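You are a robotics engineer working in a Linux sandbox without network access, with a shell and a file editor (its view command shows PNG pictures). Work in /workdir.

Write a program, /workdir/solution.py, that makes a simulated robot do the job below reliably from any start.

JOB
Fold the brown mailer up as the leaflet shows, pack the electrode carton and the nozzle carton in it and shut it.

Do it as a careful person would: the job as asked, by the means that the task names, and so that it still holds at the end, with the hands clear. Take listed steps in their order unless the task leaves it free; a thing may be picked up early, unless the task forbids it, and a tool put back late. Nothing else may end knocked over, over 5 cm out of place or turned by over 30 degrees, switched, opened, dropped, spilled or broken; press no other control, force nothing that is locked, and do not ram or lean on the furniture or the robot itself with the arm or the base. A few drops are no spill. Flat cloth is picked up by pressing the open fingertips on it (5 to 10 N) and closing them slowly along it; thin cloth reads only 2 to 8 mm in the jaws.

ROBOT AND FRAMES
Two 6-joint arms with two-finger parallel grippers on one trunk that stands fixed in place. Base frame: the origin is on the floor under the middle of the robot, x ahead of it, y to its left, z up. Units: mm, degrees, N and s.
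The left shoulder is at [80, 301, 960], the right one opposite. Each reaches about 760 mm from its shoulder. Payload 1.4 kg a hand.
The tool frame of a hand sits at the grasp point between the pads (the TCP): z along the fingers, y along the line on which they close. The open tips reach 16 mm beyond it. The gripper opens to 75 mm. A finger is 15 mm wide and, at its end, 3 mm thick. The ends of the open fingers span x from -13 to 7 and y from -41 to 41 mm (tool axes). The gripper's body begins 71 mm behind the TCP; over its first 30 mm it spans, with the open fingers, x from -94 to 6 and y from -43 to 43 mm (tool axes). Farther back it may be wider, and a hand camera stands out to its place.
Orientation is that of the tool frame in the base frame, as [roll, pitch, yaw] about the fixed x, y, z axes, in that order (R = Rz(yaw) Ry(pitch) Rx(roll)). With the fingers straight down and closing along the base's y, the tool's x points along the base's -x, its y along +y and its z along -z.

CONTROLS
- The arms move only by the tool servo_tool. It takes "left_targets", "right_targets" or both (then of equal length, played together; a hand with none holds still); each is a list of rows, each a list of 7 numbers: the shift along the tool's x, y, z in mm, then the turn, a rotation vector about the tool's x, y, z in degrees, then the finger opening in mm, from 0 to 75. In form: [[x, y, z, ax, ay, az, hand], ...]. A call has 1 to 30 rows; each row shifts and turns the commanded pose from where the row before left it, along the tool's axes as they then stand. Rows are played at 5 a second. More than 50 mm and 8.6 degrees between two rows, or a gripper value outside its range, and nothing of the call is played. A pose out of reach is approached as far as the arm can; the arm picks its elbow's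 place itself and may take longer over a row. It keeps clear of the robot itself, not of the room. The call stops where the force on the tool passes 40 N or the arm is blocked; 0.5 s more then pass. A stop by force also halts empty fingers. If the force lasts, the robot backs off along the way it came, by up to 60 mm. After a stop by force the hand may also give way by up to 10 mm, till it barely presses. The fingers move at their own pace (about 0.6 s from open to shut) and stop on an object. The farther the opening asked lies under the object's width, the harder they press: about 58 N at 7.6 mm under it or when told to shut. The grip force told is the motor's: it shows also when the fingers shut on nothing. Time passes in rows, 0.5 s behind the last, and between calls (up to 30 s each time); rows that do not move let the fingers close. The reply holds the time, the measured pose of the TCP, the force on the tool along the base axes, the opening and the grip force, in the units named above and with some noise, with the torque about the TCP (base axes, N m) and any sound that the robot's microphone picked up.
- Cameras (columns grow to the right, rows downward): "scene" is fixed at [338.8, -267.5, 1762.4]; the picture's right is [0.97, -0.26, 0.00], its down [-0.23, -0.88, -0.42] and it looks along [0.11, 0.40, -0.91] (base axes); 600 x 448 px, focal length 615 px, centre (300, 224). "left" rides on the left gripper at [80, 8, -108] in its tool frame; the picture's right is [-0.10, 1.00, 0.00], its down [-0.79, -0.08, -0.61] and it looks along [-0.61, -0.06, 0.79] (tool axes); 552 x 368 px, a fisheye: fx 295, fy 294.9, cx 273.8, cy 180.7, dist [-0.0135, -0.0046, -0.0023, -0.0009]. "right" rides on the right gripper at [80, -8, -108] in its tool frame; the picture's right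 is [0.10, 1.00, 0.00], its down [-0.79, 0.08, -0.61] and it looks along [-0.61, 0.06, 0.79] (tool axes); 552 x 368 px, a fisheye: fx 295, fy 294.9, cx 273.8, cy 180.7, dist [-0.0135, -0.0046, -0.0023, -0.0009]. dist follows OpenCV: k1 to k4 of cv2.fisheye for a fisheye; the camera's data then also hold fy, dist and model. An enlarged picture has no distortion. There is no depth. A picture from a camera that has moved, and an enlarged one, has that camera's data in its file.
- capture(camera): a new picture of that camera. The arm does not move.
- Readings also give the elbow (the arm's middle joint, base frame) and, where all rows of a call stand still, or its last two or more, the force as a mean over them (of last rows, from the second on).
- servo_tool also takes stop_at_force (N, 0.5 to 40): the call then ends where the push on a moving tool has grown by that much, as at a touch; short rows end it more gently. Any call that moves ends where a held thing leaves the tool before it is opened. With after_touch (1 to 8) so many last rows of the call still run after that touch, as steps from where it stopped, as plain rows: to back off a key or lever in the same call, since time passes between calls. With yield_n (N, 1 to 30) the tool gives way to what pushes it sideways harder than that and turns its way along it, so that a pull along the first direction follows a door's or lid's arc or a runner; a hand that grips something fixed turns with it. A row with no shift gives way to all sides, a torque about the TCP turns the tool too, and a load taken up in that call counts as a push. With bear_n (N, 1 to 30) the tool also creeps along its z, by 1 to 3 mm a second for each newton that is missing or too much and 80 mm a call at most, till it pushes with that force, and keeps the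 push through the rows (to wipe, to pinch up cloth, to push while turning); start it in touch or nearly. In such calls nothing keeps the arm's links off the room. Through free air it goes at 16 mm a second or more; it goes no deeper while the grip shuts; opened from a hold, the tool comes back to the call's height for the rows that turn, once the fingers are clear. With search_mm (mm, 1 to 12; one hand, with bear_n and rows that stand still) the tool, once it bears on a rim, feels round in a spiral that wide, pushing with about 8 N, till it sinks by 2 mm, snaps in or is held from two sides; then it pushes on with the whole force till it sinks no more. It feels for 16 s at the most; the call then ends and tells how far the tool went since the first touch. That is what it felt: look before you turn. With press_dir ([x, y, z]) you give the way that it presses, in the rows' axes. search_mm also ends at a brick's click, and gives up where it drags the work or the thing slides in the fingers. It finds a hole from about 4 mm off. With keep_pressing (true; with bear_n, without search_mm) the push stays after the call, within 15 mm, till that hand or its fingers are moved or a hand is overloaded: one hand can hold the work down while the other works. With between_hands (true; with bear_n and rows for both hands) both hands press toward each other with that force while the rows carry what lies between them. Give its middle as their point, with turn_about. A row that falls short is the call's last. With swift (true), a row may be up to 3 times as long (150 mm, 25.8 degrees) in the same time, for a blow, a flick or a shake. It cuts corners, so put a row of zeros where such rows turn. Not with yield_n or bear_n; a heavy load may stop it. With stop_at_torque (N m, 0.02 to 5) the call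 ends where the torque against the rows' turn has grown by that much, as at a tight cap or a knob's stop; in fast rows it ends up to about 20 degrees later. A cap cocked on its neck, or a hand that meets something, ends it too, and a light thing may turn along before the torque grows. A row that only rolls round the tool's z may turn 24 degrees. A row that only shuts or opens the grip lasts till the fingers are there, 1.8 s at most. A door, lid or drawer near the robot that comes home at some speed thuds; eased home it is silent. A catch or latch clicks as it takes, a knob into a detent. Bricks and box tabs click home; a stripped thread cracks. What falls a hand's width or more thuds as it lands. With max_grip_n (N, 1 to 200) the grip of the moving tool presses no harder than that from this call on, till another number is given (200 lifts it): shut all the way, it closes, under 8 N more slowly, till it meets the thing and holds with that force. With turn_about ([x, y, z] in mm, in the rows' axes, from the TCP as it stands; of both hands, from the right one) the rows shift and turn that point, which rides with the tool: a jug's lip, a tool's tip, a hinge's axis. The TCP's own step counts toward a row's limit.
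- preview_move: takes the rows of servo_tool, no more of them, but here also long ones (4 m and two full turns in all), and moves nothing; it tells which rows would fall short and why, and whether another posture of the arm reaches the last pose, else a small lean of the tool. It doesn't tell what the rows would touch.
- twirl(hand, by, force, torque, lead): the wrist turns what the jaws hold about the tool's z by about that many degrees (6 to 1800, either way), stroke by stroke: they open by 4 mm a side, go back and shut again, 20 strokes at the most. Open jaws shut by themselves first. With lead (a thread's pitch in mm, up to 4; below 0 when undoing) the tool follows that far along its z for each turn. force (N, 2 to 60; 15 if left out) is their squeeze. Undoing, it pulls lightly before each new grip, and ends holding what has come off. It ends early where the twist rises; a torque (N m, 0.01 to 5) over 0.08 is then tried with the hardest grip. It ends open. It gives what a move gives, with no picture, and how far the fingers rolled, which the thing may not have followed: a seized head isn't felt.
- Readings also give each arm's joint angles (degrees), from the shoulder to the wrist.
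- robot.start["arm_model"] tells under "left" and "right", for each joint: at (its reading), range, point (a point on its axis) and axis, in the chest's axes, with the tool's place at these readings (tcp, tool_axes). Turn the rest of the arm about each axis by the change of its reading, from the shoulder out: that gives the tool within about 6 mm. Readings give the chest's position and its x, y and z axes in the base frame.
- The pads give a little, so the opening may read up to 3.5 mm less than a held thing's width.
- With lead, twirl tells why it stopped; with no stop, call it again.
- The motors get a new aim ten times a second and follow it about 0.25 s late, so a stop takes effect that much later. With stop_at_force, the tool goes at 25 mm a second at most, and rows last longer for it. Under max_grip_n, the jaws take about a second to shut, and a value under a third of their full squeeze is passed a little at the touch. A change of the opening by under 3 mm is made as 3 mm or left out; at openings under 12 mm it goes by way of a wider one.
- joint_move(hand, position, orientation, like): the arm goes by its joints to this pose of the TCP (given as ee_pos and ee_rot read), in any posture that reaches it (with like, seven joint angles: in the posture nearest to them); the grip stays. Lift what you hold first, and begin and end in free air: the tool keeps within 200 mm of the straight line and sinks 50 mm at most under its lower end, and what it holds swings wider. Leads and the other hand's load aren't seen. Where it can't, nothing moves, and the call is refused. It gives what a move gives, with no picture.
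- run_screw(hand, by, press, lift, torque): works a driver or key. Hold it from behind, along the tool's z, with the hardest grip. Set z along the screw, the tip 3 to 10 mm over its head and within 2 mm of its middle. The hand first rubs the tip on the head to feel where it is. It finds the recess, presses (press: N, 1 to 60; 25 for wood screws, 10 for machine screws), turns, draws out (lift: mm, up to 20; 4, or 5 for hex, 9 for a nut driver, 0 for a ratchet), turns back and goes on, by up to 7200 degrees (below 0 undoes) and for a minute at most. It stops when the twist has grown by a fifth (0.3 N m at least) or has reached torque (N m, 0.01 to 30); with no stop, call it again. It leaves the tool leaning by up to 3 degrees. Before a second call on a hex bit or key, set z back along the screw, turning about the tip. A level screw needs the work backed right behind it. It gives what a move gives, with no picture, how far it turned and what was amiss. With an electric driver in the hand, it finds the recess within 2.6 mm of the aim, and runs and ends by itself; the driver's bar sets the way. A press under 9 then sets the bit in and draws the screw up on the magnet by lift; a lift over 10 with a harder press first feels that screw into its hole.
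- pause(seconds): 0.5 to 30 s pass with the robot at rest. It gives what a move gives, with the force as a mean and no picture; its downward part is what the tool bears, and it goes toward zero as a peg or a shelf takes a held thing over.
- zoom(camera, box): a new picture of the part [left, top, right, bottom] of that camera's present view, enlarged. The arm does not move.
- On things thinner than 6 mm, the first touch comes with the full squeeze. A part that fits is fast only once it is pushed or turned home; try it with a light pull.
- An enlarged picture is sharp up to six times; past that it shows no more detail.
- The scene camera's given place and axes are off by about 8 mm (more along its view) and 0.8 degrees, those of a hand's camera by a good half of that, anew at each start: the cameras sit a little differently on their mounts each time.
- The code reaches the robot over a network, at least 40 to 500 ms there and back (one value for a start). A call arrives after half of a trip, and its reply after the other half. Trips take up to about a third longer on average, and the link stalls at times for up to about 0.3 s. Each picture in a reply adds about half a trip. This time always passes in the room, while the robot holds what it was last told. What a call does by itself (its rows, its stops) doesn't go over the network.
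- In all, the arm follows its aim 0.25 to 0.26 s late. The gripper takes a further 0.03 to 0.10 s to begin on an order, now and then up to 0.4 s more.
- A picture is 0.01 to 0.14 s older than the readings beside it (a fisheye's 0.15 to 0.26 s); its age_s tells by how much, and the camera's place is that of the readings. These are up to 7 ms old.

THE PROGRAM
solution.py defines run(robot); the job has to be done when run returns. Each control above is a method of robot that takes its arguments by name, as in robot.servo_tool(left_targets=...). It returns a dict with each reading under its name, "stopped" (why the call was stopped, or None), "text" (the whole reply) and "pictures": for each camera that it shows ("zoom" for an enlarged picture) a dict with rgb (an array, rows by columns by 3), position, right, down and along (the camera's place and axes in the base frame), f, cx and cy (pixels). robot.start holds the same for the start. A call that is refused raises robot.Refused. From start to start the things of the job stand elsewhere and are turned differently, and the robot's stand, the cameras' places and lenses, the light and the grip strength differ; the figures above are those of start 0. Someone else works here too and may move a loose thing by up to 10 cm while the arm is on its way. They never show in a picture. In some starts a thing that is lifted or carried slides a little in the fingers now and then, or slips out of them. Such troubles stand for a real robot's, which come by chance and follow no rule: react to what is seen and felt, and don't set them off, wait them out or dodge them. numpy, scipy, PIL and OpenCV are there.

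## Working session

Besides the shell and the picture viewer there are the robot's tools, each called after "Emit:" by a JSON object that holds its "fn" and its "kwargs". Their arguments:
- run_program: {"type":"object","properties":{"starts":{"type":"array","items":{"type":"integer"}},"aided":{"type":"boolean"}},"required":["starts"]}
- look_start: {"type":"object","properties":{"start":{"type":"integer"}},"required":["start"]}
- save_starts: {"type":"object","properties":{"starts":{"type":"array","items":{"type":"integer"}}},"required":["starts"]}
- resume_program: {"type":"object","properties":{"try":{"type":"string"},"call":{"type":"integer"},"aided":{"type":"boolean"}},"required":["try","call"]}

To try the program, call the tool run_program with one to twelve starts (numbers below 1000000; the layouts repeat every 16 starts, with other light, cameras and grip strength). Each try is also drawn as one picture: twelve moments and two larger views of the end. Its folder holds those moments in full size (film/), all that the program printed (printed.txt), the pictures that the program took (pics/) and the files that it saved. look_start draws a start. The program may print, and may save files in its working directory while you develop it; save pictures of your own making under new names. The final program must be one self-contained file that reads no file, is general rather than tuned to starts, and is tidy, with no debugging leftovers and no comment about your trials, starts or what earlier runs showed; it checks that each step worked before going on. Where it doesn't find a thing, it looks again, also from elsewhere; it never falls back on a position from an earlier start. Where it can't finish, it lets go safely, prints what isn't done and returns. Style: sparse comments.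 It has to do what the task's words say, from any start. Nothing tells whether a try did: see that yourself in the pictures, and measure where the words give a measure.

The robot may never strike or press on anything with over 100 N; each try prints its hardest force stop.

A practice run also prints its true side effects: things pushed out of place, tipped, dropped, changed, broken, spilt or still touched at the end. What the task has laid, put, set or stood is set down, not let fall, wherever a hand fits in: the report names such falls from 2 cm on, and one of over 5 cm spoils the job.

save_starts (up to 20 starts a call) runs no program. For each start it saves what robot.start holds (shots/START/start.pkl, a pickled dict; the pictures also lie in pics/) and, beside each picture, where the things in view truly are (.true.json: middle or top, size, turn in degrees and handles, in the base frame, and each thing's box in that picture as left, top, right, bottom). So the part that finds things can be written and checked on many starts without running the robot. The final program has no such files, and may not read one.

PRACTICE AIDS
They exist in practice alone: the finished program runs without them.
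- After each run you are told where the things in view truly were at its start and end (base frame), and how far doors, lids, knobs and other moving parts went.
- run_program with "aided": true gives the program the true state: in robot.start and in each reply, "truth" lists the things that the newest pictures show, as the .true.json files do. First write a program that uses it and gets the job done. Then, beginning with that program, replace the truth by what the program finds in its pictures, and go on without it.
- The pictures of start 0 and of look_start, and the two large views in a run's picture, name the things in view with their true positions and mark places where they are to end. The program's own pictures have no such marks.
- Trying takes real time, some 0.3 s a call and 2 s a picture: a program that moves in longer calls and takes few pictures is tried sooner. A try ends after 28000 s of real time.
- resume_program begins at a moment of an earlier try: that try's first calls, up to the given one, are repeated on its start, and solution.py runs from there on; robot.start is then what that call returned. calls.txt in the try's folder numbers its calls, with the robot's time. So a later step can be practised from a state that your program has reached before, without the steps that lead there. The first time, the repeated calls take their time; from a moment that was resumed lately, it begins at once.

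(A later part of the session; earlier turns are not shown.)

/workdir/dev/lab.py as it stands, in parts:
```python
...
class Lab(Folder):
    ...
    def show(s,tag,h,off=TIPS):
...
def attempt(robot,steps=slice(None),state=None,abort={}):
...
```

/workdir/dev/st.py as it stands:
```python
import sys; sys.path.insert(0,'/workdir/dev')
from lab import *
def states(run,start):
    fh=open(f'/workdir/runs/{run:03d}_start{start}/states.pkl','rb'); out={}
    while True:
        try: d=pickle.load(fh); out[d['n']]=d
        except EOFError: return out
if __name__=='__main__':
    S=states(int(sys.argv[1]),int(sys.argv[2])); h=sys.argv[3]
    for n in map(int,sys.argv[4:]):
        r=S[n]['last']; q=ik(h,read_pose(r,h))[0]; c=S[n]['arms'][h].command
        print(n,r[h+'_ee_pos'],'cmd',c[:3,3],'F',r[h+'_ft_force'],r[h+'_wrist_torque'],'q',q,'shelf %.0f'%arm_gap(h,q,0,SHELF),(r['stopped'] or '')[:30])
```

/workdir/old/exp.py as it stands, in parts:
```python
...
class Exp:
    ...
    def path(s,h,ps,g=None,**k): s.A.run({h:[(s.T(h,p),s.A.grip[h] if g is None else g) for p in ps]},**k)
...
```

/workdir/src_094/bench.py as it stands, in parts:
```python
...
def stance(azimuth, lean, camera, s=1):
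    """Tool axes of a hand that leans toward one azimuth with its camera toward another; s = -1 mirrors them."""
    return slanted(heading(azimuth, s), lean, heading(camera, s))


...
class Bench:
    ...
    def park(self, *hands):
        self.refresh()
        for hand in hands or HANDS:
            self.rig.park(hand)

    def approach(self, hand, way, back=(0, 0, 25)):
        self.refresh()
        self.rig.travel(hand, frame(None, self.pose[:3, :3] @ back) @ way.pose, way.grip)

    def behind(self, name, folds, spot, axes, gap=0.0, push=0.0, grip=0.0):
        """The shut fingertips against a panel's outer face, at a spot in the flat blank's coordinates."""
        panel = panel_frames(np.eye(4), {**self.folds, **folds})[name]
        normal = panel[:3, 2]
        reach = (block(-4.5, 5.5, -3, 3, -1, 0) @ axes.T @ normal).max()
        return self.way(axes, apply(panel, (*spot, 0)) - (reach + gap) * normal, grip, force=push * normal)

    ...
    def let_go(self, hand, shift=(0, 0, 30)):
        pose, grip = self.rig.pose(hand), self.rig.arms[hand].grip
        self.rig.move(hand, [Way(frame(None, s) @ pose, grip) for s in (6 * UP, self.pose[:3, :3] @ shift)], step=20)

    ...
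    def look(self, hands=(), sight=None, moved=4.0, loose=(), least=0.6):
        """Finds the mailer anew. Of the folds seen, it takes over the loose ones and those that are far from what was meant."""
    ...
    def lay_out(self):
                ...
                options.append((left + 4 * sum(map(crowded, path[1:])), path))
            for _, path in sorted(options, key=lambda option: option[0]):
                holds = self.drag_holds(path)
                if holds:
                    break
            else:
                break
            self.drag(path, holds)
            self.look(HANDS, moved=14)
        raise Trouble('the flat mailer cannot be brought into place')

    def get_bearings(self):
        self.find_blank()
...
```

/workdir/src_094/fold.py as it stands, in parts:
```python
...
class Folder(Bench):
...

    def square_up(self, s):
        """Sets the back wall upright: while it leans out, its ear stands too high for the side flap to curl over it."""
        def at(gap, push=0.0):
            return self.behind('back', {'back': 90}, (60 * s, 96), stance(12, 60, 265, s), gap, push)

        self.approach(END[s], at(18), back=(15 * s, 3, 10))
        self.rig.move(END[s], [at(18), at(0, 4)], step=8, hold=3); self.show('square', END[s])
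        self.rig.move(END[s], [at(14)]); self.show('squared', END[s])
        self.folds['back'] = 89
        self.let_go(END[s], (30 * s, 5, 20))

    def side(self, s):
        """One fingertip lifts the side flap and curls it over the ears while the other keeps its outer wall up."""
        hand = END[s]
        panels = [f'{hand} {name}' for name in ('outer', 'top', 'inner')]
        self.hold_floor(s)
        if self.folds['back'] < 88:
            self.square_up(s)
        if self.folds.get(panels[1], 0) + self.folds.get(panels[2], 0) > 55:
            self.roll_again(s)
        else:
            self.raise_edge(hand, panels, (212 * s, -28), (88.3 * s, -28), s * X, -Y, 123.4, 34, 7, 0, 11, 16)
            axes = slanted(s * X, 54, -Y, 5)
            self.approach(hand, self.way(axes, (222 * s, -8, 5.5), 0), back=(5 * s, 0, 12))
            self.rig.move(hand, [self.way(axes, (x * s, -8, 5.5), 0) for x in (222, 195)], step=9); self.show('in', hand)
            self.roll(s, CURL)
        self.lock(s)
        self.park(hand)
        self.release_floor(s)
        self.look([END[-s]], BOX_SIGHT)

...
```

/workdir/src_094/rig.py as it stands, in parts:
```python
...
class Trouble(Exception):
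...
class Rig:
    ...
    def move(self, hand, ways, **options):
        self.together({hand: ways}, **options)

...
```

View /workdir/runs/095_start118/film.png

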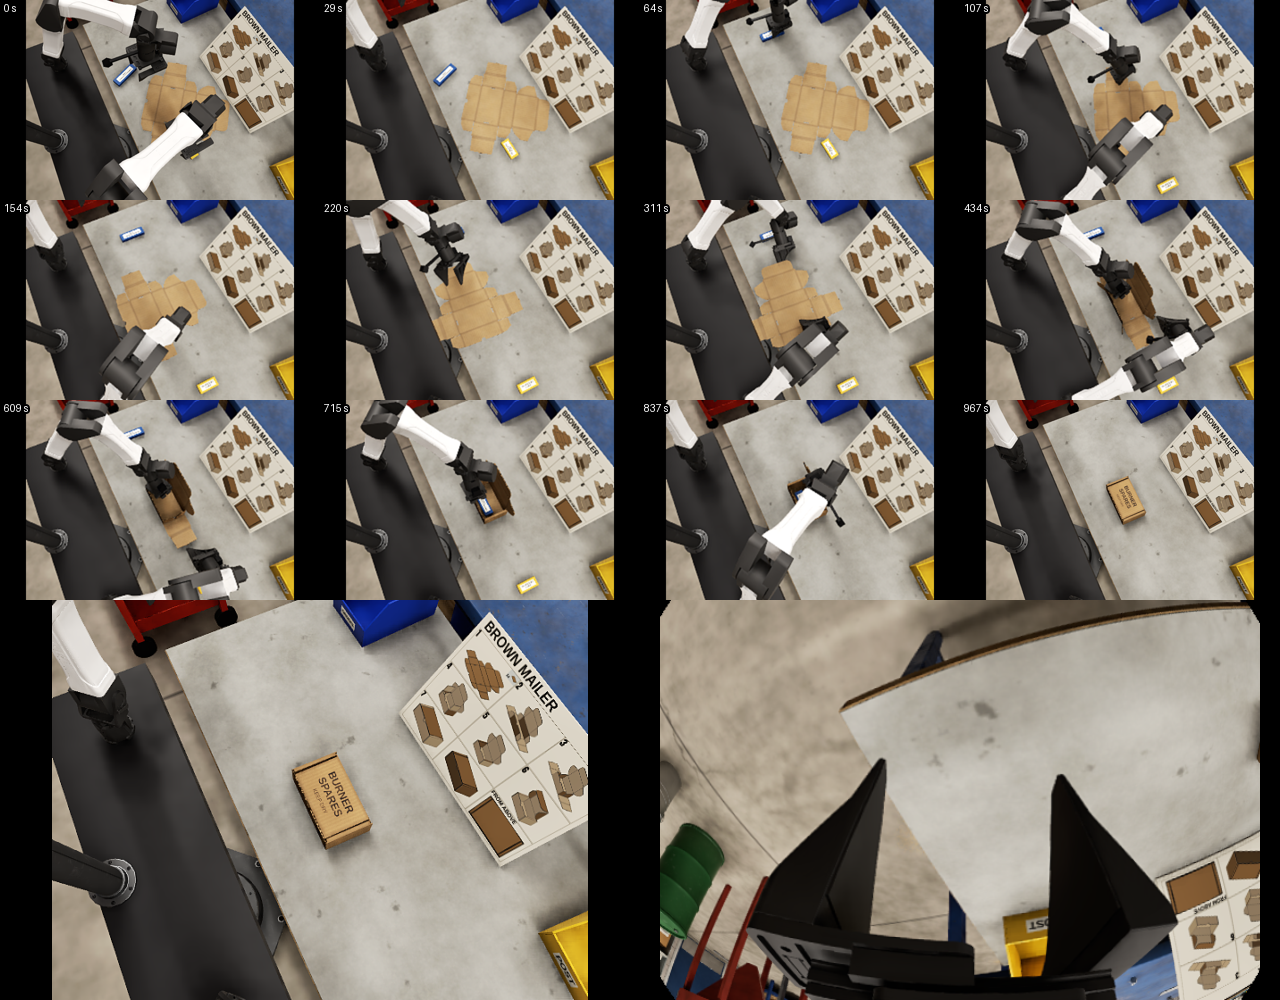

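```bash
cd /workdir && python3 - <<'E'
import sys; sys.path.insert(0,'/workdir/dev')
from st import *
S=states(86,86)
for n in (57,61,62,63):
    r=S[n]['last']; print(n,r['t'],r['stopped']); 
    for h in HANDS: print(h,r[h+'_ee_pos'],r[h+'_ee_rot'],r[h+'_joint angles'],'cmd',S[n]['arms'][h].command[:3,3],ik(h,S[n]['arms'][h].command), r[h+'_ft_force'])
print(S[62]['last']['text'][:1500])
E
grep -n DRAG runs/094_start102/log.txt runs/086_start86/log.txt
```

```text
57 127.9 None
left [287.0, 102.5, 812.8] [-170.8, 7.1, 179.0] [34.3, 16.4, 0.0, 126.6, 26.0, 86.2, 33.1] cmd [314.4  87.4 760.7] (array([ 34.3,  24.8, 132.2,   2.7,  87.2,  33.8]), np.float64(42.77421823931681)) [-0.8, 0.1, -1.1]
right [342.9, -140.9, 820.3] [168.8, -8.7, 177.1] [19.4, 32.4, 0.0, 103.5, 47.8, 76.3, 22.8] cmd [ 348.6 -140.   757.7] (array([ 19.4,  40.2, 106.9,  34.8,  76.8,  23.3]), np.float64(53.189986070494356)) [-2.8, -0.5, -0.2]
61 131.5 None
left [287.1, 102.3, 812.8] [-170.8, 7.1, 179.0] [34.4, 16.4, 0.0, 126.6, 26.0, 86.2, 33.1] cmd [315.   87.2 820.3] (array([ 34.2,  14.4, 128.3,  17. ,  87.2,  33.8]), np.float64(46.744143501323265)) [0.6, 0.8, -0.6]
right [275.3, -138.5, 788.5] [169.4, -19.6, 179.1] [22.6, 35.5, 0.0, 112.3, 46.1, 72.5, 23.2] cmd [ 343.5 -141.   820.5] (array([ 19.4,  32.3, 103.5,  47.7,  76.4,  22.8]), np.float64(40.280645417062175)) [1.5, 0.3, -0.7]
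62 133.4 None
left [348.6, 102.7, 766.3] [-170.3, -23.6, 174.2] [24.4, 58.3, 0.0, 76.5, 64.7, 73.4, 17.8] cmd [315.   87.2 820.3] (array([ 34.2,  14.4, 128.3,  17. ,  87.2,  33.8]), np.float64(46.744143501323265)) [-1.9, 1.3, 1.5]
right [274.9, -138.8, 788.2] [169.4, -19.7, 179.0] [22.5, 35.5, 0.0, 112.4, 46.0, 72.5, 23.2] cmd [ 276.7 -138.   786.5] (array([ 22.5,  36. , 112. ,  45.8,  72.4,  23.4]), np.float64(42.16663017203322)) [0.0, 0.4, 1.1]
63 134.8 None
left [348.6, 102.7, 766.3] [-170.3, -23.6, 174.2] [24.4, 58.3, 0.0, 76.5, 64.7, 73.4, 17.8] cmd [348.6 102.7 766.3] (array([24.4, 58.3, 76.6, 64.7, 73.4, 17.8]), np.float64(23.3269860733958)) [-2.3, 0.5, 0.7]
right [274.9, -138.8, 788.2] [169.4, -19.7, 179.0] [22.5, 35.5, 0.0, 112.4, 46.0, 72.5, 23.2] cmd [ 276.7 -138.   786.5] (array([ 22.5,  36. , 112. ,  45.8,  72.4,  23.4]), np.float64(42.16663017203322)) [-0.3, -0.5, 1.2]
t: 133.4
left_ee_pos: [348.6, 102.7, 766.3]
left_ee_rot: [-170.3, -23.6, 174.2]
left_ft_force: [-1.9, 1.3, 1.5]
left_wrist_torque: [0.03, -0.02, 0.03]
left_grip_width: 0.0
left_grasp_force: 39.3
left_joint angles: [24.4, 58.3, 0.0, 76.5, 64.7, 73.4, 17.8]
left_elbow: [282.9, 198.9, 1098.9]
right_ee_pos: [274.9, -138.8, 788.2]
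right_ee_rot: [169.4, -19.7, 179.0]
right_ft_force: [0.0, 0.4, 1.1]
right_wrist_torque: [-0.03, 0.02, 0.03]
right_grip_width: 0.0
right_grasp_force: 38.9
right_joint angles: [22.5, 35.5, 0.0, 112.4, 46.0, 72.5, 23.2]
right_elbow: [220.0, -233.0, 1175.1]
left joints allow a turn about the tool's z of: [140.0, -100.0]
chest position: [-0.0, 0.0, 959.9]
chest axes: [[1.0, 0.0, 0.0], [0.0, 1.0, 0.0], [0.0, 0.0, 1.0]]
runs/094_start102/log.txt:22:DRAG [([411.0, -23.0], -126), ([299.0, -24.0], -84)] [[-118.0, 30.0], [118.0, 30.0]]
runs/094_start102/log.txt:28:DRAG [([314.0, -20.0], -94), ([288.0, -18.0], -47)] [[-108.0, 75.0], [118.0, -30.0]]
runs/094_start102/log.txt:34:DRAG [([285.0, -24.0], -53), ([308.0, -33.0], -27)] [[-108.0, 75.0], [108.0, -75.0]]
runs/094_start102/log.txt:40:DRAG [([303.0, -32.0], -29), ([339.0, -40.0], 0)] [[-55.0, 135.0], [55.0, -85.0]]
runs/094_start102/log.txt:46:DRAG [([321.0, -46.0], -9), ([339.0, -40.0], 0)] [[55.0, 135.0], [-55.0, -85.0]]
runs/086_start86/log.txt:22:DRAG [([412.0, -23.0], -126), ([298.0, -24.0], -84)] [[-118.0, 30.0], [118.0, 30.0]]
runs/086_start86/log.txt:30:DRAG [([298.0, -19.0], -89), ([288.0, -20.0], -45)] [[-108.0, 75.0], [118.0, -30.0]]
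runs/086_start86/log.txt:35:DRAG [([298.0, -18.0], -89), ([288.0, -20.0], -45)] [[-108.0, 75.0], [118.0, -30.0]]
runs/086_start86/log.txt:41:DRAG [([283.0, -25.0], -48), ([337.0, -40.0], 0)] [[-55.0, 135.0], [55.0, -85.0]]
runs/086_start86/log.txt:47:DRAG [([322.0, -46.0], -8), ([337.0, -40.0], 0)] [[55.0, 135.0], [-55.0, -85.0]]
```

```bash
cd /workdir && sed -n 22,31p runs/086_start86/log.txt | cut -c1-330; sed -n 22,29p runs/094_start102/log.txt | cut -c1-330;  python3 - <<'E'
import sys; sys.path.insert(0,'/workdir/dev')
from st import *
S=states(86,86)
for n in range(49,58):
    r=S[n]['last']; print(n,r['t'],r['stopped'],[k for k in r if 'reach' in k or 'short' in k]); 
    for h in ['left']: print(h,r[h+'_ee_pos'],r[h+'_joint angles'],'cmd',S[n+1]['arms'][h].command[:3,3], r[h+'_ft_force'])
E
```

```text
DRAG [([412.0, -23.0], -126), ([298.0, -24.0], -84)] [[-118.0, 30.0], [118.0, 30.0]]
51 down l [-116   21    0] [ 0 -5 18] g0.0/39  
51 down r [119  31   3] [1 0 3] g0.0/39  
INTERRUPTED None [('left hand out of reach, approached as far as the arm can', "row 6 (row 6: the arm would meet the robot's body; short by 6.0 mm and 0.0 degrees)")]
INTERRUPTED None [('left hand out of reach, approached as far as the arm can', "row 1 (row 1: the arm would meet the robot's body; short by 7.0 mm and 1.0 degrees)")]
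56 slid l [-115   28    2] [ 1  7 13] g0.0/39 0,10/-7/0 
56 slid r [118  29   3] [ 2 -2  4] g0.0/39  
60 LOOK lay_out 3 sup 0.88/477 err -0.0,-0.4/0.0 t 128
DRAG [([298.0, -19.0], -89), ([288.0, -20.0], -45)] [[-108.0, 75.0], [118.0, -30.0]]
DRIFT left 40.11070486076886
DRAG [([411.0, -23.0], -126), ([299.0, -24.0], -84)] [[-118.0, 30.0], [118.0, 30.0]]
51 down l [-116   21    1] [-1 -1 16] g0.0/39  
51 down r [119  31   3] [ 0 -1  4] g0.0/35  
56 slid l [-117   23    3] [ 1  6 11] g0.0/39 -2,16/-10/0 Ltop=1.1
56 slid r [118  29   3] [0 2 4] g0.0/34  
60 LOOK lay_out 3 sup 0.87/489 err -0.4,-0.3/-0.1 t 122
DRAG [([314.0, -20.0], -94), ([288.0, -18.0], -47)] [[-108.0, 75.0], [118.0, -30.0]]
63 down l [-112   82    3] [-3  3 17] g0.0/39 0,0/0/0 
49 109.0 None []
left [222.4, 514.3, 946.6] [-49.2, 5.9, 0.0, 105.6, 65.9, 89.2, -26.2] cmd [223.2 515.  948.2] [0.3, 0.3, 0.0]
50 114.0 None []
left [509.7, 48.1, 788.7] [25.5, 56.2, 0.0, 66.1, 39.7, 84.7, 25.0] cmd [510.2  48.  788.3] [-5.9, 2.8, 1.3]
51 116.0 None []
left [502.6, 51.6, 759.4] [25.5, 58.8, 0.0, 67.8, 37.2, 84.8, 24.9] cmd [500.6  55.9 748.1] [-4.2, 3.2, 17.7]
52 118.6 None []
left [462.6, 62.2, 759.9] [26.6, 46.8, 0.0, 91.7, 21.0, 85.4, 26.2] cmd [421.4  83.  746.9] [5.5, -0.5, 11.9]
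53 120.8 None []
left [405.4, 75.9, 760.4] [28.2, 37.6, 0.0, 109.2, 13.3, 85.3, 27.9] cmd [367.6  96.3 749.5] [5.7, -1.5, 10.9]
54 122.8 None []
left [355.3, 83.6, 760.5] [30.8, 30.2, 0.0, 122.7, 6.9, 85.7, 30.6] cmd [319.1 104.2 751.4] [6.0, -1.0, 11.4]
55 124.8 None ['left hand out of reach, approached as far as the arm can']
left [315.2, 87.6, 761.0] [34.2, 24.8, 0.0, 132.1, 2.8, 87.2, 33.7] cmd [315.2  87.6 761. ] [5.2, -1.3, 11.3]
56 125.8 None ['left hand out of reach, approached as far as the arm can']
left [314.4, 87.4, 760.7] [34.3, 24.7, 0.0, 132.3, 2.7, 87.2, 33.8] cmd [314.4  87.4 760.7] [7.1, -0.4, 13.1]
57 127.9 None []
left [287.0, 102.5, 812.8] [34.3, 16.4, 0.0, 126.6, 26.0, 86.2, 33.1] cmd [315.   87.2 820.3] [-0.8, 0.1, -1.1]
```

```bash
cd /workdir && cat dev/ed.py && python3 - <<'E'
p='/workdir/src/fold.py'; t=open(p).read()
a=t.index("    def square_up(self, s):"); b=t.index("    def side(self, s):")
t=t[:a]+'''    def square_up(self, s, wall):
        """Sets a long wall upright: while it leans out, its ear stands too high for the side flap to curl over it."""
        y, axes = {'front': (-1, stance(-60, 35, 0, s)), 'back': (1, stance(12, 60, 265, s))}[wall]

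        def at(gap, push=0.0):
            return self.behind(wall, {wall: 90}, (60 * s, 96 * y), axes, gap, push)

        self.approach(END[s], at(18), back=(15 * s, 3 * y, 10))
        self.rig.move(END[s], [at(18), at(-2, 4)], step=8, hold=3); self.show('square', END[s])
        self.rig.move(END[s], [at(14)]); self.show('squared', END[s])
        self.folds[wall] = 89
        self.let_go(END[s], (30 * s, 5 * y, 20))

'''+t[b:]
old='''        if self.folds['back'] < 88:
            self.square_up(s)
'''
new='''        if not self.folds.get(f'{END[-s]} outer', 0) > 80:
            self.square_up(s, 'front')
            self.square_up(s, 'back')
'''
assert old in t; t=t.replace(old,new.replace("if not self.folds.get(f'{END[-s]} outer', 0) > 80","if self.folds.get(f'{END[-s]} outer', 0) < 75"))
open(p,'w').write(t)
p='/workdir/src/bench.py'; t=open(p).read()
old='''            self.look(HANDS, moved=14)
        raise Trouble('the flat mailer cannot'''
new='''            self.look(HANDS, moved=14)
            if any(arm.unsure for arm in self.rig.arms.values()):
                self.park()
        raise Trouble('the flat mailer cannot'''
assert old in t; open(p,'w').write(t.replace(old,new))
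E
cat > solution.py <<'E'
import sys; sys.path.insert(0,'/workdir/dev')
from lab import *
def run(robot):
    attempt(robot)
E
(time python3 dev/dry2.py 12) 2>&1 | tail -8
```

```text
def sub(p,*pairs):
    s=open(p).read()
    for a,b in pairs:
        assert s.count(a)==1,(p,a,s.count(a))
        s=s.replace(a,b)
    open(p,'w').write(s)
def cut(p,a,b,new):
    s=open(p).read(); i=s.index(a); j=s.index(b,i) if b else len(s)
    open(p,'w').write(s[:i]+new+s[j:])
the right side wall 555 lock {'other': 11}
packing the nozzle carton 758 park {'limit': 4}
the left wing and the tuck flap 885 bend_tuck {'other': 9}
cpu 58

real	0m58.541s
user	0m58.116s
sys	0m0.090s
```

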